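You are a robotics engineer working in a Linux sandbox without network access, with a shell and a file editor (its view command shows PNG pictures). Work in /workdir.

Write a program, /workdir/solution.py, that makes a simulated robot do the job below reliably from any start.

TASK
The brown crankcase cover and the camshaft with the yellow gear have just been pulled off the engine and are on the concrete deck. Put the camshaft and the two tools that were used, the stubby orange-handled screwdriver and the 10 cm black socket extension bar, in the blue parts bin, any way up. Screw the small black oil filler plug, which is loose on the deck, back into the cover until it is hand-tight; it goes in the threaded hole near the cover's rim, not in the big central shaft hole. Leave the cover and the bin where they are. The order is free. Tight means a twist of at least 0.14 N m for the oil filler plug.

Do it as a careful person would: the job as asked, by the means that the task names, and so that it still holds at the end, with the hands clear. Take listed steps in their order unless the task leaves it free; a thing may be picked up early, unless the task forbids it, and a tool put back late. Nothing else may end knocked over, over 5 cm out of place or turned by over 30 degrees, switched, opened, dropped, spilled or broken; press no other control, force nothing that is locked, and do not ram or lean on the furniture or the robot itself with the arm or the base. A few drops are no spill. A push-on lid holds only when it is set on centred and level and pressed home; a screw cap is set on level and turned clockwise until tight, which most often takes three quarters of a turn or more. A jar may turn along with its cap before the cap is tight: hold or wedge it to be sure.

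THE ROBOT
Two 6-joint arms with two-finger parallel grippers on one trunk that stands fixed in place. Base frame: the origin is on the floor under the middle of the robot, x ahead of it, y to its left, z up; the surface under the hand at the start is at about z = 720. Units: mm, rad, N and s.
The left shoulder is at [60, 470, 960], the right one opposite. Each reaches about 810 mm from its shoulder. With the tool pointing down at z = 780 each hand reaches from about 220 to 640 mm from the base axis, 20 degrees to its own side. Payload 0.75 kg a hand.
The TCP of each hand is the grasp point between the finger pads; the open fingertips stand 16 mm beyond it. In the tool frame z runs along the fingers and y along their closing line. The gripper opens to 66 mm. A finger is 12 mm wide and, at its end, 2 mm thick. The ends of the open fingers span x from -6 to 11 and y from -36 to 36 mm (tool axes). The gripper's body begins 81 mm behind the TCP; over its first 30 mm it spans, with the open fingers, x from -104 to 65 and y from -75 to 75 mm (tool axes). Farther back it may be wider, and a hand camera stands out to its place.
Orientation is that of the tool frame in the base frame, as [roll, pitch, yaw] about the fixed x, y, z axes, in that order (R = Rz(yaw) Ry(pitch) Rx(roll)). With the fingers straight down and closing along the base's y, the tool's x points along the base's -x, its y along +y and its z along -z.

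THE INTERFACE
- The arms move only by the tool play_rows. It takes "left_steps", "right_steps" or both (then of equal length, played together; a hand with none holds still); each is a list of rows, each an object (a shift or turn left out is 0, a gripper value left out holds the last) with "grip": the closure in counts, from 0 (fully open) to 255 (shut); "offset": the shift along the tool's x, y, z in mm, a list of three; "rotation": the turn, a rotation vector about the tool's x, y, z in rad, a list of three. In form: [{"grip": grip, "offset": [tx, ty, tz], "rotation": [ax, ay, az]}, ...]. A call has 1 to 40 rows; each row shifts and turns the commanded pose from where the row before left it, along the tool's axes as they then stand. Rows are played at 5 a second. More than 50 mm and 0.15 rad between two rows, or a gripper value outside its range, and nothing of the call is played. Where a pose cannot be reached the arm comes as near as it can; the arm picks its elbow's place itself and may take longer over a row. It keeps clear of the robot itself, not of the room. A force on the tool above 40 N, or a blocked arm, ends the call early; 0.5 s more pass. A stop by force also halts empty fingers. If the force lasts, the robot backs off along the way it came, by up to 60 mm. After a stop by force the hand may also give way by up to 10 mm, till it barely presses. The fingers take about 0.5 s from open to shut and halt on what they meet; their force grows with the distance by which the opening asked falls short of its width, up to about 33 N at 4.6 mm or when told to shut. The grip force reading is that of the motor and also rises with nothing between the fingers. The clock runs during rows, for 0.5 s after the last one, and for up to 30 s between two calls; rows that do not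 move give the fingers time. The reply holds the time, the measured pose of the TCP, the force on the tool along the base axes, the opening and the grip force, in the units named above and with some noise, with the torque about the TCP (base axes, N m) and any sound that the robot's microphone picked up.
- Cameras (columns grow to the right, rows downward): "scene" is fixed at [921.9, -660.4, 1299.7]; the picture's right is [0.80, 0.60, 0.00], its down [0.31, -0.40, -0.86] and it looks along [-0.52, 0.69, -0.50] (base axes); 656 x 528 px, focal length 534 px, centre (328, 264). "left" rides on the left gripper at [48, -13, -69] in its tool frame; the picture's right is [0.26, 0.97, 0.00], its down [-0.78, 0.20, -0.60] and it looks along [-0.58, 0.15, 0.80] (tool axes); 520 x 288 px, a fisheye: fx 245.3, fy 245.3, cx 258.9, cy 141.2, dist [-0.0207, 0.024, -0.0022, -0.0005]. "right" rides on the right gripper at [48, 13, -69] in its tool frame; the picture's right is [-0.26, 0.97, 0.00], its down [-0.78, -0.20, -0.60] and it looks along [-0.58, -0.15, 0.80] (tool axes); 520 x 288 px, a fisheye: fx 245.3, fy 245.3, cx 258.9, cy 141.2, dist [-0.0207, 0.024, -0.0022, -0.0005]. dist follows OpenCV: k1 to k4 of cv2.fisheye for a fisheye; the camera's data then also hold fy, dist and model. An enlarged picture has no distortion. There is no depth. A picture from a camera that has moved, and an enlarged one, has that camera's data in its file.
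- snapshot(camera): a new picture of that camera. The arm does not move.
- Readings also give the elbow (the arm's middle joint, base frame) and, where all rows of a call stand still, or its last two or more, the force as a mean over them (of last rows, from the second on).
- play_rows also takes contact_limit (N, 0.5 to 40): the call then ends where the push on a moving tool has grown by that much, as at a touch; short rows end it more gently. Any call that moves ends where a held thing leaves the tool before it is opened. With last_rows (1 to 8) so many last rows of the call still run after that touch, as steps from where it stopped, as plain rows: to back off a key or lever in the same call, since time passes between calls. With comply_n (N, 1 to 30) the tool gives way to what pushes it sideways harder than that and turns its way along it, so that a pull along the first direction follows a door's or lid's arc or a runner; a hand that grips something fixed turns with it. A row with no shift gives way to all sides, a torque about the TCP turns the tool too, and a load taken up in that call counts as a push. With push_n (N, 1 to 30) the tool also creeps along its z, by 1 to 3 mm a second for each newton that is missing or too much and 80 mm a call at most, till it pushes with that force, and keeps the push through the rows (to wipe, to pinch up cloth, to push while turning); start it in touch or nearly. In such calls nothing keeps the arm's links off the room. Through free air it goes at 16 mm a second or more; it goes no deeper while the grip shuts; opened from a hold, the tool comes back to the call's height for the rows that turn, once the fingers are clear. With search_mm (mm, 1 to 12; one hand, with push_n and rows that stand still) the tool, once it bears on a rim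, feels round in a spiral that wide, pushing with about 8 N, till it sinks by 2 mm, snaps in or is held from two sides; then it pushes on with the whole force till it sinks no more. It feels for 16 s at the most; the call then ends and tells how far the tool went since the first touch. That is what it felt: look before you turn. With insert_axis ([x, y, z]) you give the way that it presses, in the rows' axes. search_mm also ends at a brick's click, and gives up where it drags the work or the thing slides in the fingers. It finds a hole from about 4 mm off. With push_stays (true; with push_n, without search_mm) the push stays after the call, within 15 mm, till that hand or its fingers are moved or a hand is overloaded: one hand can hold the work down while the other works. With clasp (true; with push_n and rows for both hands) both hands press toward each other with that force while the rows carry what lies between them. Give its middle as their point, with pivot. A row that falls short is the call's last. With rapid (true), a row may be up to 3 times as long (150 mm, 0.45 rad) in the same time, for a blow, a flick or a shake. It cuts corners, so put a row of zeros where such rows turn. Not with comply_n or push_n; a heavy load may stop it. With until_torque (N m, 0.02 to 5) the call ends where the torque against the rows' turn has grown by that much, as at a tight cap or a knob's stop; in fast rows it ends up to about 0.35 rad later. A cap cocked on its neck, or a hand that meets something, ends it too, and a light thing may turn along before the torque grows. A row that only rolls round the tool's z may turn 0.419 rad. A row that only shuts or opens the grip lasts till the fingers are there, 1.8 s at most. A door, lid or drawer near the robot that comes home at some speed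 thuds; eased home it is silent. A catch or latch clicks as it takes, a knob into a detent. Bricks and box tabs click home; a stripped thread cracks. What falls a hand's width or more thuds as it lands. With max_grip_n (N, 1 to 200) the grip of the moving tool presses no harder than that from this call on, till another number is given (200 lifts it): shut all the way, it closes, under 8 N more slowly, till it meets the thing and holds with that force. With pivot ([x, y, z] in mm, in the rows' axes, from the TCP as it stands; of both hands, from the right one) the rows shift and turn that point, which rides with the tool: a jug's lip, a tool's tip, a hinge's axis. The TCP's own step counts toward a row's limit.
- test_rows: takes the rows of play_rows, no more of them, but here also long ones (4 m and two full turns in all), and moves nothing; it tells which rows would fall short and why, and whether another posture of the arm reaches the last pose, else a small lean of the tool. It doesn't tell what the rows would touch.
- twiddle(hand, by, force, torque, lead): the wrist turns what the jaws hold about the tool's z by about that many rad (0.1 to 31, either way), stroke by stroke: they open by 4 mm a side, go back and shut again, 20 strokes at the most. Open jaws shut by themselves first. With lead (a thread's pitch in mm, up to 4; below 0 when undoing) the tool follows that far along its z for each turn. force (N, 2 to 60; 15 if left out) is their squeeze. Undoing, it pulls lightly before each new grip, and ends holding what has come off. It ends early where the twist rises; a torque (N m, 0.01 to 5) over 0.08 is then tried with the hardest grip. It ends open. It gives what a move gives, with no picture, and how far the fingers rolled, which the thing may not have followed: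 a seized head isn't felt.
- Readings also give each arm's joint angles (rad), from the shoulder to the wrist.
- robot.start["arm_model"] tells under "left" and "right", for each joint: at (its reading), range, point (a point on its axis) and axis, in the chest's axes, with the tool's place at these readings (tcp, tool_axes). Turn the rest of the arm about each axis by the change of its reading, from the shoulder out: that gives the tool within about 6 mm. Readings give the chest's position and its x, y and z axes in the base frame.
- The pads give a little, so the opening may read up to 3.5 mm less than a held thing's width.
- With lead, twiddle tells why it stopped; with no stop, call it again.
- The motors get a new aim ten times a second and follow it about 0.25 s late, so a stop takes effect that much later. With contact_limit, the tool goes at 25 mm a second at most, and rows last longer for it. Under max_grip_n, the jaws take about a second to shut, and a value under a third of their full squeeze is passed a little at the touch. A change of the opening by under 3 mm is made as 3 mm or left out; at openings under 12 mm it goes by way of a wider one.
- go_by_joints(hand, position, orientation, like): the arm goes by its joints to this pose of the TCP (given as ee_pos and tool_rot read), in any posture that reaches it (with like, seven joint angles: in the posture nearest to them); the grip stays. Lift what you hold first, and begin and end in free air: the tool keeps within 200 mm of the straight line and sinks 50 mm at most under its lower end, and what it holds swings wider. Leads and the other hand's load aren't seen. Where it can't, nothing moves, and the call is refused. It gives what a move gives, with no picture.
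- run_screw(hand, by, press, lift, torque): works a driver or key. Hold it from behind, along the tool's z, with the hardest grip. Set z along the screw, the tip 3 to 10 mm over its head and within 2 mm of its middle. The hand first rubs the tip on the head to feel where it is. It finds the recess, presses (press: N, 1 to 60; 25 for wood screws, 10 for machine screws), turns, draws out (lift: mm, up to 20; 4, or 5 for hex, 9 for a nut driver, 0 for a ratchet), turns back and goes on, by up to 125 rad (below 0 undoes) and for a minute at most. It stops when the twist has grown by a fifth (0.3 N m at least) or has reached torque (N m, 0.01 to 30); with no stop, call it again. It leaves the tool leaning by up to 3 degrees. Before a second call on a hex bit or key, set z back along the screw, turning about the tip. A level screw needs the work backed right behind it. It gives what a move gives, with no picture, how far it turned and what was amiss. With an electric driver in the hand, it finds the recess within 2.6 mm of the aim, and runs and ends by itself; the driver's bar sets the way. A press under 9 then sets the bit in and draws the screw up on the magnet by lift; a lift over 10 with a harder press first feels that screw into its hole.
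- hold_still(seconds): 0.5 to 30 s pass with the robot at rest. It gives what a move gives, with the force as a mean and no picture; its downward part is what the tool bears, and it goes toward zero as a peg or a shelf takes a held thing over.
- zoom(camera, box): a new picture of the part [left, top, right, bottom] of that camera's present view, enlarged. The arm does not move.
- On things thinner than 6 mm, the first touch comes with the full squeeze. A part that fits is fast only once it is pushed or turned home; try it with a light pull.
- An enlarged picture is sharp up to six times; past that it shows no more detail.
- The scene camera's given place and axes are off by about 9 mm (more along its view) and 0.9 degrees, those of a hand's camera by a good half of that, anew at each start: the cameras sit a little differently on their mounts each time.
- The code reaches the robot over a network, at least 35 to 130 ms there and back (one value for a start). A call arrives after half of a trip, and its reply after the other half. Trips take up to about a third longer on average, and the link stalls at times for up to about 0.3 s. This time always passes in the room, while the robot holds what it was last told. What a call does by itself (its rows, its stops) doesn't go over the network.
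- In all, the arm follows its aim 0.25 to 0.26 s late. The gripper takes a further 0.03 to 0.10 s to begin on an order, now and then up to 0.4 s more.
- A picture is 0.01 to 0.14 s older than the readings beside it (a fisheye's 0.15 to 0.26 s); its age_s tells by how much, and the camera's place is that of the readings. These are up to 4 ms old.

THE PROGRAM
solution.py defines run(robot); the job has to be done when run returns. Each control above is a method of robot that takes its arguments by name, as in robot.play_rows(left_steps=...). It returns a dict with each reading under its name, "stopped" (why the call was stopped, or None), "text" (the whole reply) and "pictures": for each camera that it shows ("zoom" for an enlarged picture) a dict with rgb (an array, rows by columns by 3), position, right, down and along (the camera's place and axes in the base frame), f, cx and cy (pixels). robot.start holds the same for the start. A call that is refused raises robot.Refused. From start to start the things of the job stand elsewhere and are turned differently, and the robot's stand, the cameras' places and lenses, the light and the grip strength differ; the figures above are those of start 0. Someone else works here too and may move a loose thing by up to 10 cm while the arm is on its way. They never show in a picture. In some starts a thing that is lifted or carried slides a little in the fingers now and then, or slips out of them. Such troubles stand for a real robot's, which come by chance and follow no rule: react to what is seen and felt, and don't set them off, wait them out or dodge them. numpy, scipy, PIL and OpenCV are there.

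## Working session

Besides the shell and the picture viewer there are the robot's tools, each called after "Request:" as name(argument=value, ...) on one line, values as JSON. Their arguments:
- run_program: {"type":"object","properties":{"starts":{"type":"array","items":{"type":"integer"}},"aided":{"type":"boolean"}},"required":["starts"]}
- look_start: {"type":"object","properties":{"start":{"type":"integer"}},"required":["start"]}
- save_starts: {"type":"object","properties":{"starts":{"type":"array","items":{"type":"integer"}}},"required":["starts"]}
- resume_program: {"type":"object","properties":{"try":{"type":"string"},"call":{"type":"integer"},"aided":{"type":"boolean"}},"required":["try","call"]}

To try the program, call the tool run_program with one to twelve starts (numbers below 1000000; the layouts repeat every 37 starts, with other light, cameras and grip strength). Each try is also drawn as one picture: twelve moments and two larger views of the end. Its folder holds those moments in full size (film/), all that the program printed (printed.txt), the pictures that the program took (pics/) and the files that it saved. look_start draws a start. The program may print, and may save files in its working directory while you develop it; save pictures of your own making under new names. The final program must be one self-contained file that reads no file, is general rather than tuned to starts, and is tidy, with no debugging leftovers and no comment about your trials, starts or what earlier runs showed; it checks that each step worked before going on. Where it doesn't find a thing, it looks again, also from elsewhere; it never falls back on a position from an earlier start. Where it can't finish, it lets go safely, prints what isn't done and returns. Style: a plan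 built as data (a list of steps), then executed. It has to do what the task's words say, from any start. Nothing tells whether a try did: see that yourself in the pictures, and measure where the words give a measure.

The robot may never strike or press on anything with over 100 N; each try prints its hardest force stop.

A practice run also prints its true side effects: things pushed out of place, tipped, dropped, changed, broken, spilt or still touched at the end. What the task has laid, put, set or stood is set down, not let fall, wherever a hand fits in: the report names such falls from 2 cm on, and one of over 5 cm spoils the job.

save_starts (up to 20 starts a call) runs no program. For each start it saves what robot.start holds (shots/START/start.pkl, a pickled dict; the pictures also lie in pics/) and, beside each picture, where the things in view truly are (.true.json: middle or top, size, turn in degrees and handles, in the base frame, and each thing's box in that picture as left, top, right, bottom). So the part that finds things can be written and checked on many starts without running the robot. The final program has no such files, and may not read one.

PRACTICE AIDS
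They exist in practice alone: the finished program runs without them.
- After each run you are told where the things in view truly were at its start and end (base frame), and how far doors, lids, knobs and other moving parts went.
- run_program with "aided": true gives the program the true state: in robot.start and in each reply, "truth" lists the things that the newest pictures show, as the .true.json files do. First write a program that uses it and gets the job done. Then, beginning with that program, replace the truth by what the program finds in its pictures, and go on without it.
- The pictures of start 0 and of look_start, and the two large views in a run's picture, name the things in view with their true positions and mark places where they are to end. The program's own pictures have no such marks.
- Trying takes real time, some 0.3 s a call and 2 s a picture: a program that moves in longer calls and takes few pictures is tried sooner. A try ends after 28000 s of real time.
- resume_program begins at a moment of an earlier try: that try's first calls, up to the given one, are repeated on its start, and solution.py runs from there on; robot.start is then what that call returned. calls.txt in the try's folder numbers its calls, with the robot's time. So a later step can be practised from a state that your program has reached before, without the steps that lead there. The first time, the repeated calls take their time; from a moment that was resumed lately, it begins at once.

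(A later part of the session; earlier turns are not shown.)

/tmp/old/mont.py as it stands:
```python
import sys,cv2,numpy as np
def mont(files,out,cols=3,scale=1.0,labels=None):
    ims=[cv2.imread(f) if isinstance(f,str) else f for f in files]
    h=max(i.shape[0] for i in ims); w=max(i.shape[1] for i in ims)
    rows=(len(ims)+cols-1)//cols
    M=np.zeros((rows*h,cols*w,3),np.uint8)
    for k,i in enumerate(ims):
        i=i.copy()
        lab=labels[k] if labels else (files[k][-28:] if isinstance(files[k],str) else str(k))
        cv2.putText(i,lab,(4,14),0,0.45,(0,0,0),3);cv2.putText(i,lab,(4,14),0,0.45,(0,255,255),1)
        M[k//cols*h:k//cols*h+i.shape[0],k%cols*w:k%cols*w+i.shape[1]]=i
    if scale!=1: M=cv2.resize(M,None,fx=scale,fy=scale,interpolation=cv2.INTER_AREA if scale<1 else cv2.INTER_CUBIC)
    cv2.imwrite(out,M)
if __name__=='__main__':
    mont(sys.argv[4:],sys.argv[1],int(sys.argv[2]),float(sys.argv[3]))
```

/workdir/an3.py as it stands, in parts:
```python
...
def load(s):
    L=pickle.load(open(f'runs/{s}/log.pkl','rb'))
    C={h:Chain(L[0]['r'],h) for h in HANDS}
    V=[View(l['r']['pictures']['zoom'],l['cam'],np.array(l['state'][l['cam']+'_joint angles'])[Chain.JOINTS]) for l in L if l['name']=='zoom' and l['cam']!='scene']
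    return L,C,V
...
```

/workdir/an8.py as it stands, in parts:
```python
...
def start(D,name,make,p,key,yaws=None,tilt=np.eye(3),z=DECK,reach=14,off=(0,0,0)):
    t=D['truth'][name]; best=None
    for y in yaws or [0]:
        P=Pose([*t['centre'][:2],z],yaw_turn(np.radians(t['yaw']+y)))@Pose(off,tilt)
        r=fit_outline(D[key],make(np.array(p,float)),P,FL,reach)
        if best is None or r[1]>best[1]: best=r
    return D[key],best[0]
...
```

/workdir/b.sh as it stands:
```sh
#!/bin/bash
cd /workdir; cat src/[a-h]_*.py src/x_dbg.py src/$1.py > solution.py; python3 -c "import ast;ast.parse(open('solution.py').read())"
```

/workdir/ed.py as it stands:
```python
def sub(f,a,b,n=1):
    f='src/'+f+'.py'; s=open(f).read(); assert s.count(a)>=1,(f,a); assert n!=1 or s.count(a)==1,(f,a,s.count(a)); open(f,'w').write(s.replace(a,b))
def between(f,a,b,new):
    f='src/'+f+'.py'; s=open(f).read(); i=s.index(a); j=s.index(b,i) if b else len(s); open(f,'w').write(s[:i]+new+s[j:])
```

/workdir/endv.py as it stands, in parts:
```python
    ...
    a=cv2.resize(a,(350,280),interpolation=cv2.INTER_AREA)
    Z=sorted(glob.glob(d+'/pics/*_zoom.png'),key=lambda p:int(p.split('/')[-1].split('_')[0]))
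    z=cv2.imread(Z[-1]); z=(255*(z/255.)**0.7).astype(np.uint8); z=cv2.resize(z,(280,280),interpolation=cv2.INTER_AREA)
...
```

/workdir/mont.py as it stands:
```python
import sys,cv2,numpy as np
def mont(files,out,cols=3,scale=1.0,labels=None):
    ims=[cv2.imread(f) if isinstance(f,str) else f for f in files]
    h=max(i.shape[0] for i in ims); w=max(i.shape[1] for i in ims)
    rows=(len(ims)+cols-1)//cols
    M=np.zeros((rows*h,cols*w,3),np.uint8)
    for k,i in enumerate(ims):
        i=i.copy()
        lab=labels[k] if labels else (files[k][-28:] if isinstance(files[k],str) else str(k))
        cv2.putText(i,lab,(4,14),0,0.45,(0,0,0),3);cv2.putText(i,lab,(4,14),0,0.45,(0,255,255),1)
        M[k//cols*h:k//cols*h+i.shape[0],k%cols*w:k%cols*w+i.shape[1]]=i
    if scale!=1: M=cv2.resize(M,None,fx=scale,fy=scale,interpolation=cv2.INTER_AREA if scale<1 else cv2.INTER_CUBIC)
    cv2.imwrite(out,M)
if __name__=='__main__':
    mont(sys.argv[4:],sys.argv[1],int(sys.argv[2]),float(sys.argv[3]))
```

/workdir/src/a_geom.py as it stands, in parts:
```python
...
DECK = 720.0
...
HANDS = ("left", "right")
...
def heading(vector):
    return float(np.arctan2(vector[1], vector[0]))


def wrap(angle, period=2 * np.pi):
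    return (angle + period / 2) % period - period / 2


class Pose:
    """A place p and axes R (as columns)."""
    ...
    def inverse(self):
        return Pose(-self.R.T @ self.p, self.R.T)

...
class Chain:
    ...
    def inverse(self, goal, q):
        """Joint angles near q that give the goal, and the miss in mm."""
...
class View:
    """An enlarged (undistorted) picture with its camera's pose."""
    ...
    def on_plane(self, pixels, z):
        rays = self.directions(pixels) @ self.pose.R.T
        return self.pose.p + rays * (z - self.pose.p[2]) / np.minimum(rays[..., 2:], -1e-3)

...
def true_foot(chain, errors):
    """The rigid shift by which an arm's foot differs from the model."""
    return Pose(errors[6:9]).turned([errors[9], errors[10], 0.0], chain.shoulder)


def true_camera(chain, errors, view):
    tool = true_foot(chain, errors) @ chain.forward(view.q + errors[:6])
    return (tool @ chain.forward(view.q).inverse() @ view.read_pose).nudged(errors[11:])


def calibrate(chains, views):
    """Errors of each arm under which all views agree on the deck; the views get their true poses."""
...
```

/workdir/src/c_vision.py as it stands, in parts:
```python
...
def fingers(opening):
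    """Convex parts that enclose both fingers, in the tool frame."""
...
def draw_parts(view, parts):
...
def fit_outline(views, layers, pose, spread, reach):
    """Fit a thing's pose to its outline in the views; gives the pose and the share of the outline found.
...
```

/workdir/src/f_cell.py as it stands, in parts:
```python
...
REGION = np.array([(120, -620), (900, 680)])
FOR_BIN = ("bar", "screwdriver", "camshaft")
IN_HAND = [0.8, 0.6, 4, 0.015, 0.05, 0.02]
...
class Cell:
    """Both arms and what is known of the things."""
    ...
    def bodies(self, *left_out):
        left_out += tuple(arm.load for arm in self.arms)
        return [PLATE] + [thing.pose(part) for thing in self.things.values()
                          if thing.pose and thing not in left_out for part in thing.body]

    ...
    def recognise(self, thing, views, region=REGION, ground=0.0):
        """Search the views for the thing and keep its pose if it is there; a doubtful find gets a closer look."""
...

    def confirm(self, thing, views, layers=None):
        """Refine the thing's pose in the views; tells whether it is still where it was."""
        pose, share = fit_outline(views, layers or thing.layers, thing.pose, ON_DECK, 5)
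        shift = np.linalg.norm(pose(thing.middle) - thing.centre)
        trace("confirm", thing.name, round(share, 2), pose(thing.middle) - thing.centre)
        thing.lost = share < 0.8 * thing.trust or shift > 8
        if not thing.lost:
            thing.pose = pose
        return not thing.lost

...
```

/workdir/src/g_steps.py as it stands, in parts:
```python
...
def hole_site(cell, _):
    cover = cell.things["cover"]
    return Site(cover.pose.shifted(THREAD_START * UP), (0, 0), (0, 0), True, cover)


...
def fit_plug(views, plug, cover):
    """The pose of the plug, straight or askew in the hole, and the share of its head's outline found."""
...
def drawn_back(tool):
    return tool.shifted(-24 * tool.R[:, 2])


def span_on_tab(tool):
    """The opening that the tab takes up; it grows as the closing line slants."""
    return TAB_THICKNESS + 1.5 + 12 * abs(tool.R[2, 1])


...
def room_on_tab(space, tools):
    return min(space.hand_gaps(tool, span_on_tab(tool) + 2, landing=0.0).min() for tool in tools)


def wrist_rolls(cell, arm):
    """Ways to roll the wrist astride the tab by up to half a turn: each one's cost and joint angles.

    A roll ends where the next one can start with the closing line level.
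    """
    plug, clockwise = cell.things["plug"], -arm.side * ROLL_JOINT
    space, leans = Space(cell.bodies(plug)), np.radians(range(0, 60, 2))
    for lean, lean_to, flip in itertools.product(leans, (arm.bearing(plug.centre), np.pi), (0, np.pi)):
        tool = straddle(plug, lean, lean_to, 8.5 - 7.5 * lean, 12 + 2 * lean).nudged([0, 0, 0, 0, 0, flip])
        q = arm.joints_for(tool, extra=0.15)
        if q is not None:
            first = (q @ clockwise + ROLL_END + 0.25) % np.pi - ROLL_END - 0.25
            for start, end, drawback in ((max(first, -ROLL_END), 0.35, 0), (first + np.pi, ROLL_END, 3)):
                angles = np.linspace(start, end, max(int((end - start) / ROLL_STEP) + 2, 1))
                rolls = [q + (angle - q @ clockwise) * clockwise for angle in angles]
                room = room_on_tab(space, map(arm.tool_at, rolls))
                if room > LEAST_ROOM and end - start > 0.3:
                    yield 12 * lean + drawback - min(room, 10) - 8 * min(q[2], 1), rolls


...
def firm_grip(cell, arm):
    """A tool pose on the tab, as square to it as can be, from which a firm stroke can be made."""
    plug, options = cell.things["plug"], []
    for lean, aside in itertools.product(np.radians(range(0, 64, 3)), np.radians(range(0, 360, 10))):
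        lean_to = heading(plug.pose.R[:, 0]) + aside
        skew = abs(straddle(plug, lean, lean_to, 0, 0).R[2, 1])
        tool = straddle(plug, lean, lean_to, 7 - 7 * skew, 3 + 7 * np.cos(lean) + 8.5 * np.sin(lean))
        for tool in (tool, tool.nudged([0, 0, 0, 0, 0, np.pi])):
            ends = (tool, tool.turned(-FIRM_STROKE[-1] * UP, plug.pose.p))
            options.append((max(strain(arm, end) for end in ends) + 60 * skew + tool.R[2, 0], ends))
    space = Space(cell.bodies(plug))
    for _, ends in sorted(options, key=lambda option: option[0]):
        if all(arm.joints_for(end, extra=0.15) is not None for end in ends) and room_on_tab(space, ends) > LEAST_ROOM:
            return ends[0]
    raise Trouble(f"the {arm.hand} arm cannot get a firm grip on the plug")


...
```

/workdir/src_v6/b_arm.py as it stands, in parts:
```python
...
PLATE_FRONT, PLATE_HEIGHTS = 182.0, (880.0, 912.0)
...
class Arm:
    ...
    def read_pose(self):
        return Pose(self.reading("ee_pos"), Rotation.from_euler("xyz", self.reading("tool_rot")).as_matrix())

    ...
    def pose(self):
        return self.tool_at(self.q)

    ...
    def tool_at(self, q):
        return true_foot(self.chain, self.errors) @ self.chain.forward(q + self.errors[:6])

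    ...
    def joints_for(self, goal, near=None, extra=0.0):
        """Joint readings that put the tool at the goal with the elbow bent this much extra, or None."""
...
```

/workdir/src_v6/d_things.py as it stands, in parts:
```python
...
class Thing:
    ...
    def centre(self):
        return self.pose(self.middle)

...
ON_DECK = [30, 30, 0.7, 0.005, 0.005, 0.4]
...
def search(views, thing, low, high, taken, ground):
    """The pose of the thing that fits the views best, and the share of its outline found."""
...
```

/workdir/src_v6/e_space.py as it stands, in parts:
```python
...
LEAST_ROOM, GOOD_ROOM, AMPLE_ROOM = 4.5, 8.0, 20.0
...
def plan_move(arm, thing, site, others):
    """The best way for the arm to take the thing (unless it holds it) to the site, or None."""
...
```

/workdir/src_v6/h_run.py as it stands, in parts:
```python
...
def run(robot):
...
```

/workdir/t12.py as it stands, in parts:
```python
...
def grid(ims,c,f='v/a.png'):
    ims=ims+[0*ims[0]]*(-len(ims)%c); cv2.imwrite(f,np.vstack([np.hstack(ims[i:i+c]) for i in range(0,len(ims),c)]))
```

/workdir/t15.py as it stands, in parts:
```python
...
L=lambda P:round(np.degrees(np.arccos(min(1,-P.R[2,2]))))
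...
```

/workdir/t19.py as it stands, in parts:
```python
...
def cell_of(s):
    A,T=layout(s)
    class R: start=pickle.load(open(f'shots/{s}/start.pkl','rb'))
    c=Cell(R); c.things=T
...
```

```bash
cd /workdir && cat lib.py; ls runs/043_start1124/pics | head -8; cat runs/043_start1124/pics/$(ls runs/043_start1124/pics | grep zoom.json | head -1); echo; ls runs/043_start1118/pics | grep zoom.png | sed 's/_zoom.png//' | sort -n | tr '\n' ' '; echo; grep zoom runs/043_start1118/calls.txt | awk '{printf "%s ", $1}'; echo; grep "confirm bar\|recognise bar" runs/044_start1118/log.txt; grep "plug" runs/044_start1122/log.txt | head -4
```

```text
import pickle,sys,glob,time
for f in sorted(glob.glob('src/[a-w]_*.py')): exec(open(f).read())
from mont import mont
np.set_printoptions(precision=1,suppress=True,linewidth=170)
def unplain(d):
    v=View.__new__(View); v.rgb=d['rgb'];v.hand=d['hand'];v.q=d['q'];v.pose=Pose(d['p'],d['R']);v.f=d['f'];v.centre=d['centre'];v.read_pose=Pose(d['rp'],d['rR']); v.tints={}; v.clear=d.get('clear',np.ones(v.rgb.shape[:2],np.uint8)); return v
def data(s):
    D=pickle.load(open(f'runs/{s}/data.pkl','rb'))
    for k,v in D.items():
        if isinstance(v,list) and v and isinstance(v[0],dict) and 'rgb' in v[0]: D[k]=[unplain(x) for x in v]
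    if 'start' in D:
        class R: start=D['start']
        class C: robot=R; state=R.start
        D['arms']={h:Arm(C,h) for h in HANDS}
        for h,a in D['arms'].items(): a.errors=D['errors'][h]
        for k,V in D.items():
            if isinstance(V,list) and V and isinstance(V[0],View):
                for v in V:
                    if v.clear.all() and v.hand:
                        a=D['arms'][v.hand]; tool=v.pose@a.camera_at(Pose([0,0,0])).inverse()
                        v.clear=1-cv2.dilate(draw_parts(v,[tool(p) for p in fingers(66)]),np.ones((5,5)))
    return D
def show(v,layers,pose,im=None,col=(0,255,0)):
    if im is None:
        im=bgr(v).copy(); im[(v.clear==0)&(np.indices(v.clear.shape).sum(0)%6==0)]=(255,0,255)
    for c,parts in layers:
        P,n=outline(v,parts,pose,200)
        for u in v.project(pose(P)): cv2.circle(im,tuple(int(round(x)) for x in u),0,col,-1)
    return im
def bgr(v): return np.ascontiguousarray(v.rgb[...,::-1])
000_left.json
000_left.png
000_right.json
000_right.png
000_scene.json
000_scene.png
004_zoom.json
004_zoom.png
{"position": [295.5, 247.9, 1106.0], "right": [-0.2501, 0.9672, 0.0458], "down": [0.8684, 0.2031, 0.4523], "along": [0.4281, 0.1528, -0.8907], "f": 244.3, "cx": 257.4, "cy": 356.7, "age_s": 0.232}
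004 005 010 011 016 017 022 023 027 028 033 034 039 040 045 046 051 052 059 080 084 088 093 103 106 110 115 125 128 132 137 146 150 153 158 168 180 183 188 201 210 215 219 226 230 231 242 245 250 253 256 261 268 271 272 284 285 299 302 305 321 324 327 356 359 362 388 392 395 421 424 427 451 454 457 460 463 466 483 486 489 
4 5 9 10 14 15 19 20 24 25 29 30 34 35 39 40 44 45 50 67 70 73 77 85 88 91 95 103 106 109 113 121 124 127 131 140 150 153 157 169 178 182 186 193 196 197 208 211 215 218 221 225 232 235 236 247 248 261 264 267 282 285 288 316 319 322 347 350 353 378 381 384 407 410 413 416 419 422 438 441 444 
[45 41s] recognise bar 0.92 [380.4  70.3 726.5] ground 0.0
[50 81s] confirm bar 1.0 [ 0.1 -0.1  0. ]
[73 121s] recognise bar 0.94 [439.1 214.2 726.7] ground 0.0
[77 143s] confirm bar 0.69 [ 0.1 -0.5 -0. ]
[99 190s] recognise bar 0.82 [679.6 256.8 730.6] ground 4.0
[45 40s] recognise plug 1.0 [ 603.5 -286.6  738. ] ground 0.0
[140 281s] confirm plug 0.93 [-0.1  0.1 -0.2]
[148 290s] held plug 1.0 slid 1.2 w 5.9 [11.7  0.5 34.8]
[151 297s] held plug 0.83 slid 1.6 w 5.9 [12.1 -1.  34.6]
```

```bash
cd /workdir && cat > rp.py <<'E'
# replay helper: rebuild calibration + views from a run's pics (no debug build needed)
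exec(open('t12.py').read())
import json
def trace(*a): print('   ',*a)
def replay(run):
    s=int(run.split('start')[1])%37
    class R: start=pickle.load(open(f'shots/{s}/start.pkl','rb'))
    c=Cell(R)
    files=sorted(glob.glob(f'runs/{run}/pics/*_zoom.json'),key=lambda p:int(p.split('/')[-1].split('_')[0]))
    calls=[int(l.split()[0]) for l in open(f'runs/{run}/calls.txt') if l.split()[3]=='zoom']
    F=dict(zip(calls,files))
    def view(n,hand,opening=66):
        d=json.load(open(F[n])); d['rgb']=cv2.imread(F[n][:-4]+'png')[...,::-1].copy(); a=c.arms[HANDS.index(hand)]
        v=View(d,hand); tool=v.read_pose@a.mount.inverse()
        out=heading(tool.p-a.chain.shoulder); roll=wrap(heading(tool.R[:,1])-np.pi/2-out)
        v.q,m=a.chain.inverse(tool,np.array([-a.side*out,0.4,1.3,0,1.2,a.side*roll])); assert m<1,(n,m)
        v.pose=true_camera(a.chain,a.errors,v); t=a.tool_at(v.q)
        hidden=draw_parts(v,map(t,fingers(opening))); pixels=np.dstack(np.indices(hidden.shape)[::-1])
        for z in PLATE_HEIGHTS: hidden|=(v.pose.p[2]>z)&(v.on_plane(pixels,z)[...,0]<PLATE_FRONT)
        v.clear=1-cv2.dilate(hidden,np.ones((5,5))); return v
    cache=f'runs/{run}/replay.pkl'
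    V=[view(n,HANDS[k%2]) for k,n in enumerate(calls[:18])]
    E=calibrate({a.hand:a.chain for a in c.arms},V)
    for a in c.arms: a.errors=E[a.hand]
    try:
        for n,p in pickle.load(open(cache,'rb')).items(): c.things[n].pose=p and Pose(*p); c.things[n].lost=p is None
    except FileNotFoundError:
        def no(*a,**k): return []
        c.views_of=no
        for t in c.things.values(): c.recognise(t,V)
        pickle.dump({n:t.pose and (t.pose.p,t.pose.R) for n,t in c.things.items()},open(cache,'wb'))
    feet=np.vstack([t.pose(t.corners) for t in c.things.values() if t.pose]); c.deck=ConvexHull(feet[feet[:,2]<DECK+10,:2]).equations+(0,0,25)
    return c,V,view,calls
E
cat > t40.py <<'E'
exec(open('rp.py').read())
c,V,view,calls=replay('043_start1124')
print(calls[-22:])
plug,cover=c.things['plug'],c.things['cover']; arm=c.arms[1]
for k in('bar','screwdriver','camshaft'): c.things[k].pose=None
cv=[view(n,'right',20) for n in calls[-3:]]; print(c.recognise(cover,cv,[cover.centre[:2]-170,cover.centre[:2]+170]))
pv=[view(n,'right',20) for n in calls[-6:-3]]; plug.pose,sh=fit_plug(pv,plug,cover); print(sh,plug.pose.p,cover.pose.p,np.degrees(heading(plug.pose.R[:,0])))
for lb in (0.6,0.68):
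    arm.least_bend=lb
    tool=firm_grip(c,arm); print('tool',tool.p,'lean',np.degrees(np.arccos(-tool.R[2,2])),'back',drawn_back(tool).p)
    q=arm.joints_for(tool); print(q.round(2).tolist(), arm.joints_for(drawn_back(tool)), arm.joints_for(drawn_back(tool),q), arm.chain.inverse(true_foot(arm.chain,arm.errors).inverse()@drawn_back(tool),q+arm.errors[:6])[0].round(2).tolist(), arm.errors[:6].round(3).tolist())
print(arm.chain.limits.round(2).tolist())
E
export OMP_NUM_THREADS=1 OPENBLAS_NUM_THREADS=1; python3 t40.py
```

```text
    recognise cover 0.85 [571.6 -57.7 748.9] ground 0.0
    recognise bin 0.9 [642.1 288.  782.3] ground 0.0
    recognise camshaft 0.97 [344.9 251.5 792.7] ground 0.0
    recognise screwdriver 0.85 [364.9 440.4 733.7] ground 0.0
    recognise bar 0.98 [336.5  34.8 726.6] ground 0.0
    recognise plug 1.0 [ 644.5 -240.6  737.9] ground 0.0
[408, 411, 414, 417, 436, 439, 442, 445, 448, 451, 470, 473, 476, 479, 482, 485, 502, 505, 508, 511, 514, 517]
    recognise cover 0.94 [574.1 -56.5 748.1] ground 0.0
True
0.9822655109017767 [652.3 -39.4 763.5] [650.4 -40.1 720. ] -146.58579307473434
tool [646.2 -43.3 799.5] lean 54.0 back [630.  -54.  813.6]
[0.64, 1.09, 0.93, -0.25, 0.16, 0.33] None None [0.64, 0.97, 1.1, -0.4, 0.13, 0.42] [0.002, -0.01, 0.0, -0.01, 0.026, -0.047]
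tool [646.2 -43.3 799.5] lean 54.0 back [630.  -54.  813.6]
[0.64, 1.09, 0.93, -0.25, 0.16, 0.33] None None [0.64, 0.97, 1.1, -0.4, 0.13, 0.42] [0.002, -0.01, 0.0, -0.01, 0.026, -0.047]
[[-3.05, 3.05], [-1.82, 1.22], [0.03, 3.11], [-3.05, 3.05], [-1.83, 2.2], [-3.05, 3.05]]
```

```bash
cd /workdir && export OMP_NUM_THREADS=1 OPENBLAS_NUM_THREADS=1; cat > t41.py <<'E'
exec(open('rp.py').read())
c,V,view,calls=replay('043_start1118')
bar=c.things['bar']; ims=[]
for grp,n in (((67,70,73),77),((85,88,91),95),((103,106,109),113),((121,124,127),131)):
    vs=[view(k,'left',20) for k in grp]; p0=np.array([440,210.])
    pose,sh=search(vs,bar,p0-170,p0+170,[],0.0); bar.pose=pose; print('found',round(sh,2),pose(bar.middle))
    v=view(n,'left',40); p,s=fit_outline([v],bar.layers,pose,ON_DECK,5); print(' confirm',round(s,2),p(bar.middle)-pose(bar.middle))
    ims+=[dbg(vs[0],bar,pose),dbg(v,bar,p)]
grid(ims,4)
E
python3 t41.py
```

```text
    recognise cover 1.0 [ 381.3 -126.5  748.4] ground 0.0
    recognise bin 0.97 [693.6 184.6 781.8] ground 0.0
    recognise camshaft 0.95 [315.8 190.2 793.2] ground 0.0
    recognise screwdriver 0.95 [491.9 428.7 734.4] ground 0.0
    recognise bar 0.92 [380.6  70.2 726.4] ground 0.0
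    recognise plug 0.99 [ 605.7 -283.8  738.2] ground 0.0
found 0.91 [439.3 217.2 726.2]
 confirm 0.64 [-0.2  0.1 -0.1]
found 0.58 [438.8 223.3 726. ]
 confirm 0.67 [ 0.7 -7.2 -0. ]
found 0.97 [440.9 217.6 726.5]
 confirm 0.63 [-1.5 -0.9 -0.1]
found 0.47 [443.9 195.1 726.3]
 confirm 0.69 [-1.4 -0.5 -0. ]
```

View /workdir/v/a.png

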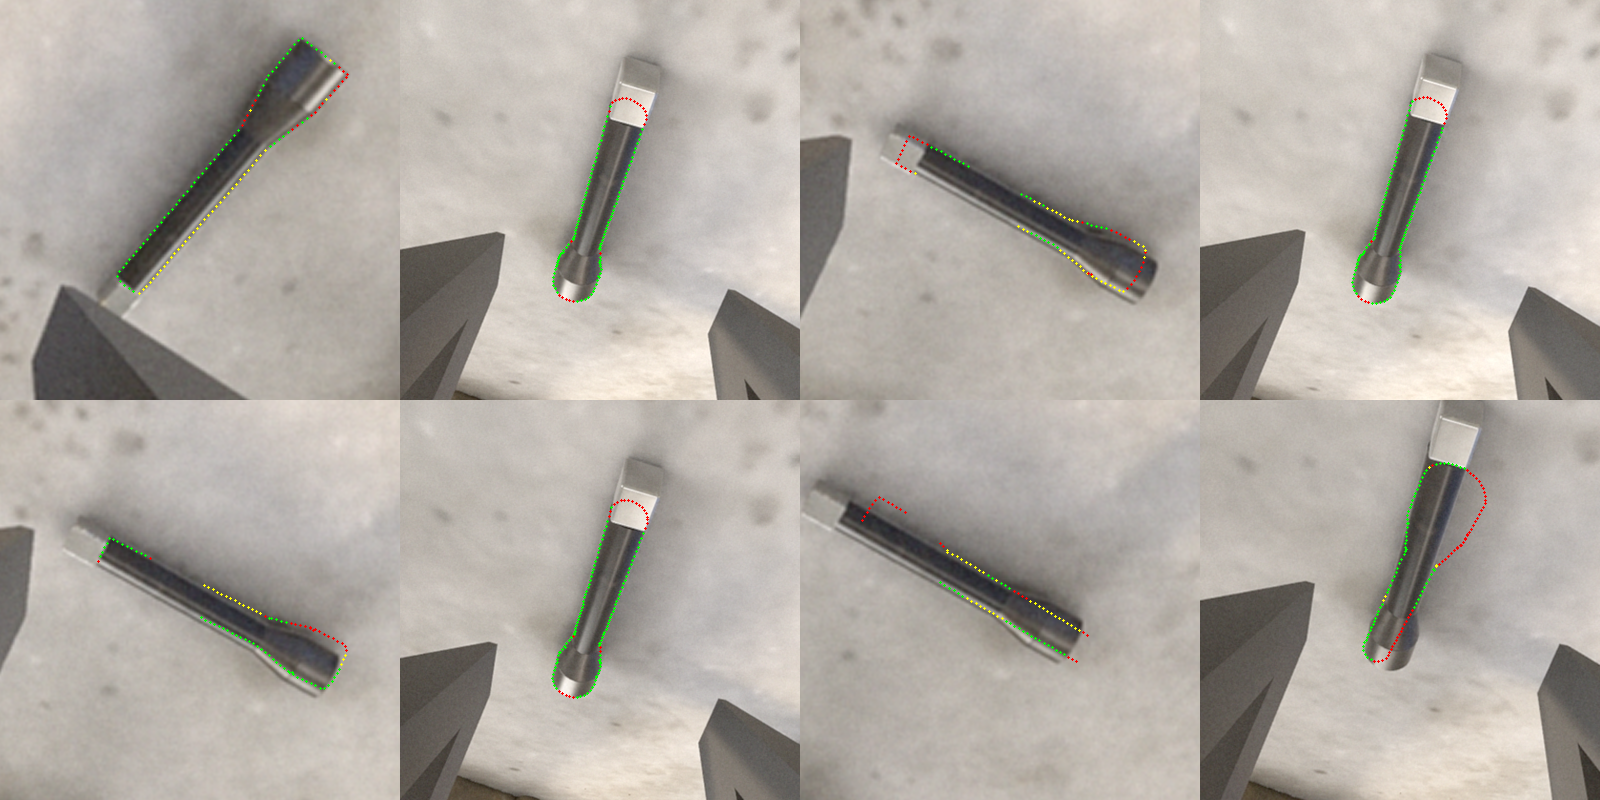

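```bash
cd /workdir && export OMP_NUM_THREADS=1 OPENBLAS_NUM_THREADS=1; cat > t42.py <<'E'
exec(open('rp.py').read())
c,V,view,calls=replay('043_start1122')
print(calls[18:])
plug,cover=c.things['plug'],c.things['cover']
print(plug.pose.p,np.degrees(heading(plug.pose.R[:,0])),plug.pose.R[2,2])
for k in('bar','screwdriver','camshaft'): c.things[k].pose=None
for arm in c.arms:
    print(arm.hand,[round(np.linalg.norm((p-arm.shoulder)[:2])) for p in (plug.centre,cover.pose.p)])
site=hole_site(c,plug)
for k in range(4):
    m=plan_move(c.arms[1],plug,site,c.bodies(plug)); print(m and (round(m.cost,1),np.degrees(np.arccos(-m.grasp.R[2,2])).round()))
E
python3 t42.py; awk '$1>118 && $1<215 {printf "%s:%s:%s ", $1,$2,substr($4,1,4)}' runs/043_start1122/calls.txt; echo; for t in bar plug screwdriver camshaft; do echo $t; grep -h "confirm $t" runs/0[234]*_start*/log.txt | awk '{print $5}' | sort -n | head -14 | tr '\n' ' '; echo; done
```

```text
    recognise cover 1.0 [ 541.1 -132.9  749.1] ground 0.0
    recognise bin 0.91 [608.9 206.  782.4] ground 0.0
    recognise camshaft 0.96 [426.4 168.6 792.7] ground 0.0
    recognise screwdriver 0.86 [306.1 288.4 734.2] ground 0.0
    recognise bar 0.98 [306.   -1.7 726.5] ground 0.0
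    recognise plug 1.0 [ 603.8 -286.9  737.9] ground 0.0
[50, 61, 70, 73, 77, 86, 95, 98, 102, 110, 113, 114, 123, 126, 130, 133, 137, 145, 148, 151, 154, 157, 160, 168, 171, 174, 177, 180, 183, 186, 189, 192, 195, 198, 201, 205, 213, 216, 217, 224, 225, 238, 241, 244, 263, 266, 269, 295, 298, 301, 327, 330, 333, 361, 364, 367, 389, 392, 395, 398, 401, 404, 420, 423, 426]
[ 603.8 -286.9  719.7] 179.38912789081604 0.9999998015128002
left [934, 765]
right [572, 509]
(np.float64(3.8), np.float64(23.0))
(np.float64(3.8), np.float64(23.0))
(np.float64(3.8), np.float64(23.0))
(np.float64(3.8), np.float64(23.0))
119:221.0:play 120:223.1:play 121:227.2:play 122:228.4:hold 123:228.5:zoom 124:236.6:play 125:237.7:hold 126:237.8:zoom 127:243.4:play 128:248.6:play 129:249.7:hold 130:249.8:zoom 131:256.9:play 132:258.1:hold 133:258.2:zoom 134:266.9:play 135:268.5:play 136:269.6:hold 137:269.7:zoom 138:281.8:hold 139:282.9:hold 140:283.8:play 141:284.6:go_b 142:288.4:play 143:291.4:play 144:292.5:hold 145:292.7:zoom 146:297.4:play 147:298.5:hold 148:298.6:zoom 149:302.5:play 150:303.6:hold 151:303.7:zoom 152:307.3:play 153:308.4:hold 154:308.5:zoom 155:315.6:play 156:316.7:hold 157:316.9:zoom 158:320.6:play 159:321.7:hold 160:321.8:zoom 161:334.1:hold 162:335.2:hold 163:336.1:play 164:336.9:go_b 165:340.8:play 166:343.8:play 167:344.9:hold 168:345.0:zoom 169:349.7:play 170:350.8:hold 171:350.9:zoom 172:354.8:play 173:355.9:hold 174:356.0:zoom 175:359.6:play 176:360.7:hold 177:360.8:zoom 178:367.9:play 179:369.0:hold 180:369.1:zoom 181:372.8:play 182:373.9:hold 183:374.0:zoom 184:376.7:play 185:377.8:hold 186:377.9:zoom 187:382.6:play 188:383.7:hold 189:383.8:zoom 190:387.7:play 191:388.9:hold 192:389.0:zoom 193:395.4:play 194:396.5:hold 195:396.6:zoom 196:403.7:play 197:404.8:hold 198:404.9:zoom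 199:408.6:play 200:409.7:hold 201:409.8:zoom 202:412.7:play 203:419.2:play 204:420.3:hold 205:420.6:zoom 206:421.6:play 207:423.1:play 208:424.1:play 209:425.7:play 210:426.7:play 211:428.4:play 212:429.5:hold 213:429.6:zoom 214:435.2:play 
bar
0.0 0.0 0.0 0.0 0.0 0.0 0.16 0.25 0.69 0.7 0.76 0.77 0.77 0.77 
plug
0.0 0.0 0.0 0.0 0.0 0.0 0.0 0.0 0.78 0.84 0.84 0.85 0.85 0.9 
screwdriver
0.0 0.0 0.0 0.0 0.0 0.0 0.0 0.01 0.58 0.58 0.63 0.65 0.66 0.67 
camshaft
0.02 0.02 0.03 0.04 0.04 0.04 0.05 0.09 0.1 0.68 0.71 0.72 0.74 0.74 
```

View /workdir/runs/043_start1122/film.png

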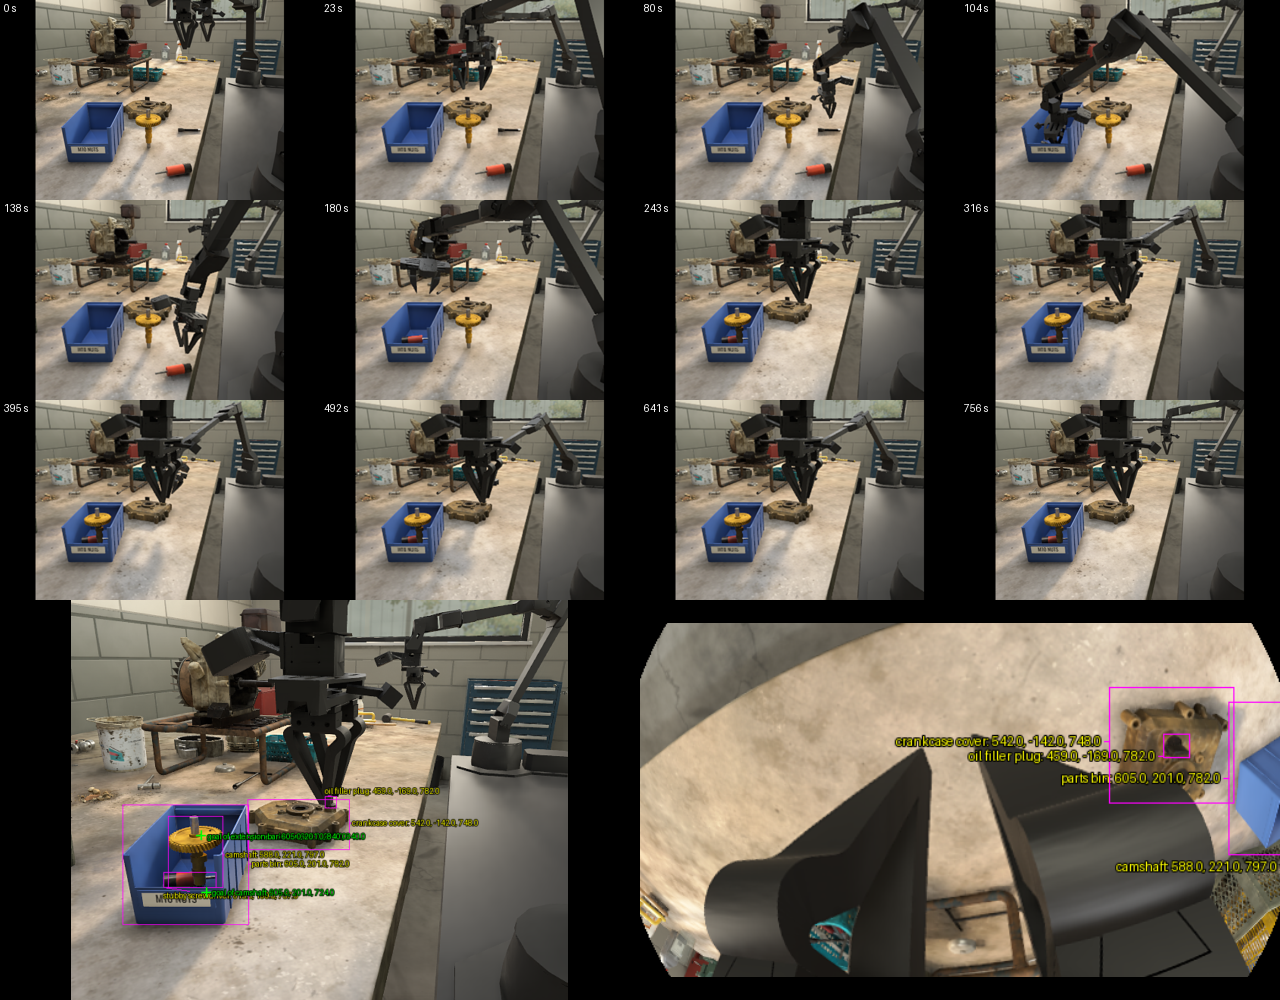

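```bash
cd /workdir && export OMP_NUM_THREADS=1 OPENBLAS_NUM_THREADS=1; cat > t43.py <<'E'
exec(open('rp.py').read())
c,V,view,calls=replay('043_start1122')
ims=[]
for n in (130,133,137,145,148,151,154,160,168,171,174,177,183,186,189,192,195,201):
    v=view(n,'right',66); im=cv2.resize(gam(bgr(v),0.7),(260,260),interpolation=cv2.INTER_AREA); cv2.putText(im,str(n),(4,20),0,0.7,(0,0,255),2); ims.append(im)
    print(n,v.on_plane(np.array([260.,260]),740))
grid(ims,6)
E
python3 t43.py
```

```text
130 [ 480.  -158.4  740. ]
133 [ 473.3 -170.   740. ]
137 [ 455.  -168.9  740. ]
145 [ 605.2 -305.2  740. ]
148 [ 583.2 -284.1  740. ]
151 [ 603.3 -268.2  740. ]
154 [ 474.  -169.8  740. ]
160 [ 455.9 -168.4  740. ]
168 [ 604.8 -306.2  740. ]
171 [ 583.4 -283.1  740. ]
174 [ 603.4 -267.3  740. ]
177 [ 473.4 -168.8  740. ]
183 [ 455.9 -167.7  740. ]
186 [ 498.3 -136.3  740. ]
189 [ 575.8 -107.1  740. ]
192 [ 571.5 -172.   740. ]
195 [ 473.2 -170.3  740. ]
201 [ 455.6 -168.6  740. ]
```

View /workdir/v/a.png

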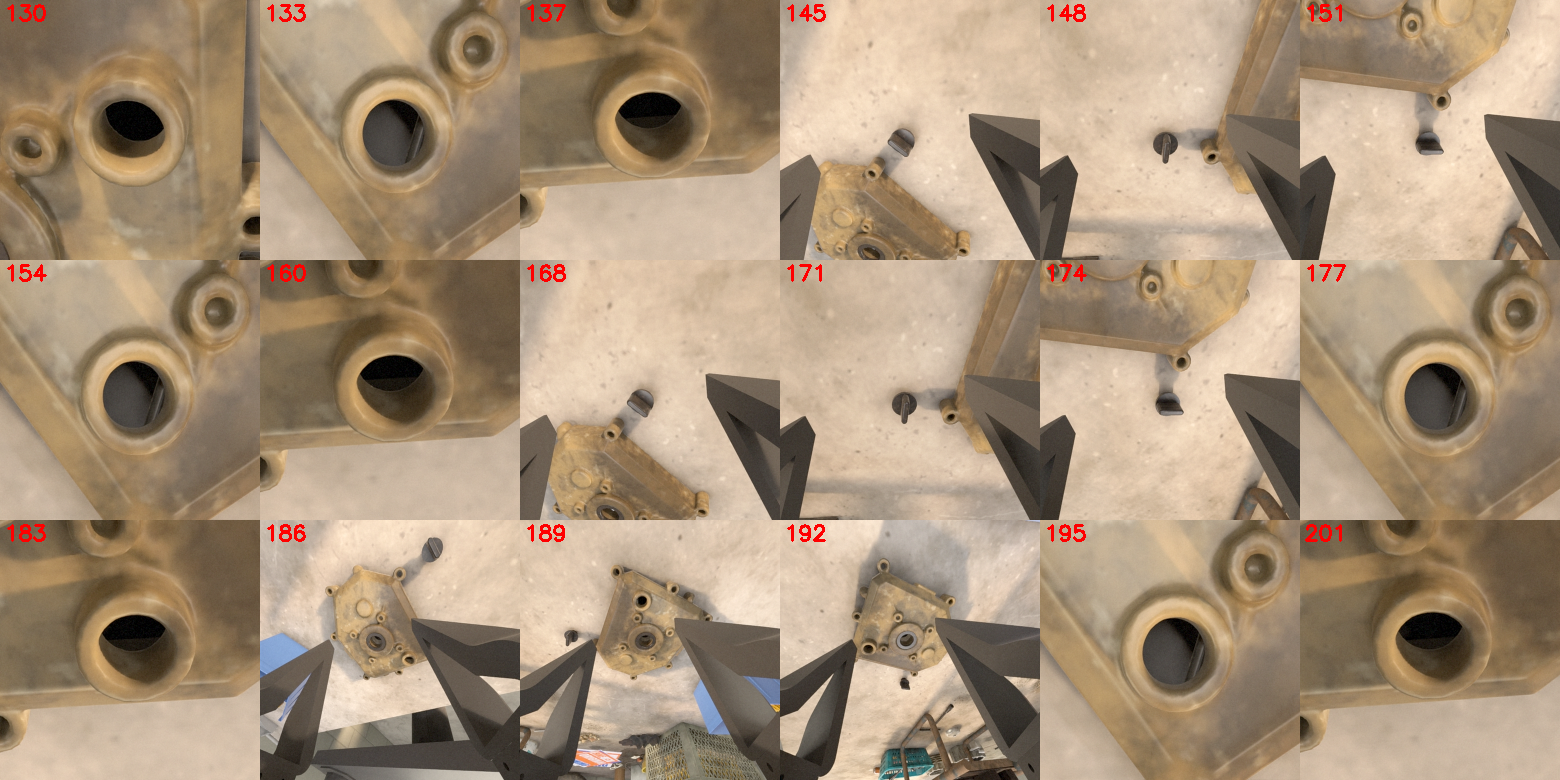

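```bash
cd /workdir && export OMP_NUM_THREADS=1 OPENBLAS_NUM_THREADS=1; cat > t44.py <<'E'
exec(open('rp.py').read())
c,V,view,calls=replay('043_start1122')
plug,cover=c.things['plug'],c.things['cover']
for k in('bar','screwdriver','camshaft'): c.things[k].pose=None
y=lambda:np.degrees(heading(cover.pose.R[:,0])).round(1)
print('yaw',y())
for grp in ((130,133,137),(154,157,160),(177,180,183)):
    ok=c.confirm(cover,[view(n,'right',66) for n in grp],cover.layers[:1]); print(ok,'yaw',y(),cover.pose.p)
    m=plan_move(c.arms[1],plug,hole_site(c,plug),c.bodies(plug)); print(' move',m and round(m.cost,1))
E
python3 t44.py; grep -h "confirm cover" runs/0[34]*_start*/log.txt | sed 's/.*cover //; s/[][]/ /g' | awk '{print int(sqrt($2*$2+$3*$3))}' | sort -n | uniq -c | tr '\n' ';'
```

```text
yaw 27.2
    confirm cover 1.0 [ 3.3 -5.9 -1.1]
True yaw 22.0 [ 473.1 -171.   720.5]
 move None
    confirm cover 1.0 [-0.6  1.3 -0.4]
True yaw 23.0 [ 473.1 -170.9  720. ]
 move 11.1
    confirm cover 1.0 [ 2.7 -6.6  0.2]
True yaw 17.8 [ 473.  -170.9  720.2]
 move None
     49 0;     58 1;     26 2;     19 3;     10 4;      5 5;      2 6;      2 7;      2 8;
```

```bash
cd /workdir && python3 - <<'E'
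from ed import *
sub('f_cell','''        pose, share = fit_outline(views, layers or thing.layers, thing.pose, ON_DECK, 5)
''','''        layers = layers or thing.layers
        spread = ON_DECK[:5] + [0.0] if layers[-1][0] == "bore" and len(layers) == 1 else ON_DECK
        pose, share = fit_outline(views, layers, thing.pose, spread, 5)
''')
E
cat t15.py; cat off.py | head -40
```

```text
exec(open('t19.py').read().split("def one(arg)")[0])
L=lambda P:round(np.degrees(np.arccos(min(1,-P.R[2,2]))))
def one(s):
    c=cell_of(s); p=c.things['plug']; cv=c.things['cover']; c0=cv.pose; 
    for k in('bar','screwdriver','camshaft'): c.things[k].pose=None
    O=[]
    for out in OUT:
        o=f'{s} +{out}'; t0=time.time(); cv.pose=c0; p.pose=Pose(c0(THREAD_END*UP),yaw_turn(0.5)); a=best_roll(c,c.arms)[0]; b=a.bearing(c0.p); o+=a.hand[0]
        for ph in(0,20,45,90,135):
            cv.pose=c0.shifted(out*level(b)); p.pose=Pose(cv.pose((THREAD_END-1.5)*UP),yaw_turn(b+np.radians(ph))); o+=f' |{ph}:'
            cw=-a.side*ROLL_JOINT
            try: r=best_roll(c,[a])[1]; o+=f' l{L(a.tool_at(r[0]))} {r[0]@cw:.1f}>{r[-1]@cw:.1f}'
            except Trouble: o+=' NOSPIN'
            try: g=firm_grip(c,a); o+=f' f{L(g)} s{abs(g.R[2,1]):.1f}'
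            except Trouble: o+=' NOFIRM'
        O.append(o+' %.0fs'%(time.time()-t0))
    return '\n'.join(O)
OUT=(5,)
from multiprocessing import Pool
for o in Pool().imap(one,[int(a) for a in sys.argv[1:]]): print(o,flush=True)
exec(open('lib.py').read())
import json
def layout(s):
    st=pickle.load(open(f'shots/{s}/start.pkl','rb')); Tr={}
    for c in ['scene','left','right']:
        for t in json.load(open(f'shots/{s}/pics/000_{c}.true.json'))['things']:
            if 'centre' in t: Tr[t['name']]=t
    class R: start=st
    class C: robot=R; state=st
    A={h:Arm(C,h) for h in HANDS}; T=make_things()
    F=lambda n:Pose([*Tr[n]['centre'][:2],720],yaw_turn(np.radians(Tr[n]['yaw'])))
    T['cover'].pose=F('crankcase cover')@Pose([-75.5,-38.4,0],yaw_turn(np.radians(32.2))); T['bin'].pose=F('parts bin'); T['camshaft'].pose=F('camshaft')
    T['screwdriver'].pose=F('stubby screwdriver')@T['screwdriver'].rests[0]; T['bar'].pose=F('extension bar')@Pose([0,0,0],yaw_turn(np.radians(-141.3)))@T['bar'].rests[0]
    T['plug'].pose=F('oil filler plug') if 'oil filler plug' in Tr else Pose([*(T['cover'].centre[:2]*(1,0)+(0,T['cover'].centre[1]-175)),720])
    return A,T
lean=lambda P:np.degrees(np.arccos(min(1,-P.R[2,2])))
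def one(s):
    A,T=layout(s); o=f'{s:2d}'; t0=time.time()
    for n in('bar','screwdriver','camshaft','plug'):
        t=T[n]; others=[x.pose(p) for x in T.values() if x is not t for p in x.body]
        site=Site(T['cover'].pose.shifted(THREAD_START*UP),(0,0),(0,0),True) if n=='plug' else Site(T['bin'].pose.shifted(BIN_FLOOR*UP),BIN_AREA,(0,45) if n=='camshaft' else (0,-45))
        M=[m for m in(plan_move(a,t,site,others) for a in A.values() if max(np.linalg.norm((p-a.shoulder)[:2]) for p in(t.centre,site.spot.p))<790) if m]
        if not M: o+=f' | {n[:3]} NONE'+' '*27; continue
        m=min(M,key=lambda m:m.cost); w=t.hold.width; held=m.grasp.inverse()@t.pose; t.pose=m.place@held; b=T['bin'].pose.inverse()(t.centre)
        sp=Space(others); r=sp.hand_gaps(m.grasp,w+18).min(),sp.hand_gaps(m.place,w+12,held(skin(t.body)) if n!='plug' else NOTHING).min()
        o+=f' | {n[:3]} {m.arm.hand[0]} {m.cost:3.0f} l{lean(m.grasp):2.0f}/{lean(m.place):2.0f} r{r[0]:2.0f}/{r[1]:2.0f}'+(f' ({b[0]:3.0f},{b[1]:3.0f},{t.pose(t.corners)[:,2].min()-724:2.0f},{t.centre[2]-724-t.rests[0](t.middle)[2]:2.0f})' if n!='plug' else '')
        if n in('bar','screwdriver'): ax=t.pose.R[:,2]; t.pose=t.set_down(yaw_turn(heading(ax))@t.rests[0].R,np.r_[t.centre[:2],724])
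    return o+' %.0fs'%(time.time()-t0)
if __name__=='__main__':
    from multiprocessing import Pool
    for o in Pool().imap(one,[int(a) for a in sys.argv[1:]] or range(37)): print(o,flush=True)
```

```bash
cd /workdir && export OMP_NUM_THREADS=1 OPENBLAS_NUM_THREADS=1; python3 - <<'E'
from ed import *
between('f_cell','    def confirm(self','        shift = np.linalg','''    def confirm(self, thing, views, layers=None):
        """Refine the thing's pose in the views; tells whether it is still where it was."""
        layers = layers or thing.layers
        shows_turn = sum(len(parts) for _, parts in layers) > 1   # one round hole does not
        pose, share = fit_outline(views, layers, thing.pose, np.multiply(ON_DECK, [1, 1, 1, 1, 1, shows_turn]), 5)
''')
sub('f_cell','thing.lost = share < 0.8 * thing.trust or shift > 8','thing.lost = share < min(0.8 * thing.trust, 0.52) or shift > 8')
sub('g_steps','''def span_on_tab(tool):''','''def can_approach(arm, tool):
    return arm.joints_for(drawn_back(tool), extra=0.05) is not None


def span_on_tab(tool):''')
sub('g_steps','''                room = room_on_tab(space, map(arm.tool_at, rolls))
                if room > LEAST_ROOM and end - start > 0.3:
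''','''                room = room_on_tab(space, map(arm.tool_at, rolls))
                if room > LEAST_ROOM and end - start > 0.3 and can_approach(arm, arm.tool_at(rolls[0])):
''')
sub('g_steps','''        if all(arm.joints_for(end, extra=0.15) is not None for end in ends) and room_on_tab(space, ends) > LEAST_ROOM:
''','''        reached = all(arm.joints_for(end, extra=0.15) is not None for end in ends) and can_approach(arm, ends[0])
        if reached and room_on_tab(space, ends) > LEAST_ROOM:
''')
s=open('t15.py').read()
s=s.replace("for ph in(0,20,45,90,135):","for ph in range(0,180,15):").replace("o+=f' |{ph}:'","o+=' |'").replace("o+=f' l{L(a.tool_at(r[0]))} {r[0]@cw:.1f}>{r[-1]@cw:.1f}'","o+=f'{L(a.tool_at(r[0]))}'").replace("o+=f' f{L(g)} s{abs(g.R[2,1]):.1f}'","o+=f' f{L(g)}s{10*abs(g.R[2,1]):.0f}'").replace("OUT=(5,)","OUT=(0,15)")
open('t45.py','w').write(s)
E
python3 t44.py; python3 t45.py 14 29 20 31 6 17
```

```text
yaw 27.2
    confirm cover 1.0 [ 0.1  0.4 -1.1]
True yaw 27.2 [ 473.2 -171.   720.5]
 move 3.4
    confirm cover 1.0 [-0.   0.  -0.4]
True yaw 27.2 [ 473.2 -171.   720.1]
 move 3.3
    confirm cover 1.0 [-0.1  0.   0.2]
True yaw 27.2 [ 473.1 -170.9  720.2]
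 move 3.3
14 +0r |48 f54s0 |46 f54s0 |50 f54s2 |46 f48s5 |46 f51s6 |46 f48s7 |48 f48s7 |48 f48s7 |48 f48s7 |48 f51s6 |48 f54s4 |48 f51s2 12s
14 +15r |52 f57s3 |52 f57s3 |52 f54s4 |52 f54s7 |52 f54s7 |52 f54s8 |52 f54s8 |52 f54s8 |52 f54s8 |52 f54s7 |52 f54s6 |52 f54s4 12s
29 +0l |48 f51s0 |46 f51s0 |42 f48s2 |46 f51s4 |46 f48s6 |46 f42s6 |48 f45s7 |46 f42s7 |46 f45s7 |46 f45s5 |46 f48s4 |46 f57s0 12s
29 +15l |48 f54s0 |50 f54s0 |50 f57s3 |48 f51s5 |48 f51s7 |48 f48s7 |48 f48s7 |48 f48s7 |48 f48s7 |48 f51s6 |48 f51s5 |48 f54s2 12s
20 +0r |40 f48s0 |46 f48s0 |42 f54s0 |40 f48s4 |46 f45s5 |46 f39s6 |40 f42s7 |40 f39s6 |40 f42s6 |44 f48s5 |44 f54s2 |40 f51s0 12s
20 +15r |48 f51s0 |46 f54s0 |50 f51s2 |46 f54s4 |46 f45s6 |46 f45s7 |48 f45s7 |48 f45s7 |48 f45s7 |48 f48s6 |48 f51s4 |48 f51s2 13s
31 +0r |40 f42s0 |42 f45s0 |42 f48s0 |40 f48s2 |38 f45s4 |38 f36s6 |40 f36s6 |40 f36s6 |40 f39s5 |38 f42s4 |38 f45s2 |40 f48s0 12s
31 +15r |40 f48s0 |46 f48s0 |42 f57s0 |46 f48s4 |46 f45s5 |46 f42s6 |40 f42s7 |40 f42s6 |40 f42s6 |46 f48s5 |46 f57s3 |40 f54s0 13s
6 +0r |38 f39s0 |38 f39s0 |36 f45s0 |34 f42s2 |38 f48s4 |38 f33s5 |38 f33s5 |38 f33s5 |38 f39s5 |38 f45s3 |38 f51s0 |38 f42s0 12s
6 +15r |40 f45s0 |42 f45s0 |42 f51s0 |40 f51s2 |38 f45s4 |38 f36s6 |40 f36s6 |40 f36s6 |40 f39s5 |38 f42s4 |38 f48s2 |40 f48s0 12s
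17 +0r |4 f3s0 |0 f3s0 |4 f6s0 |8 f18s0 |8 f15s0 |6 f9s1 |6 f18s0 |12 f15s0 |16 f3s0 |16 f3s0 |16 f3s0 |16 f3s0 13s
17 +15r |4 f3s0 |0 f3s0 |0 f3s0 |0 f6s0 |0 f6s0 |0 f6s0 |0 f6s0 |6 f6s0 |10 f6s0 |12 f3s0 |12 f3s0 |12 f3s0 11s
```

```bash
cd /workdir; ./b.sh x_none; echo ok
```

```text
ok
```

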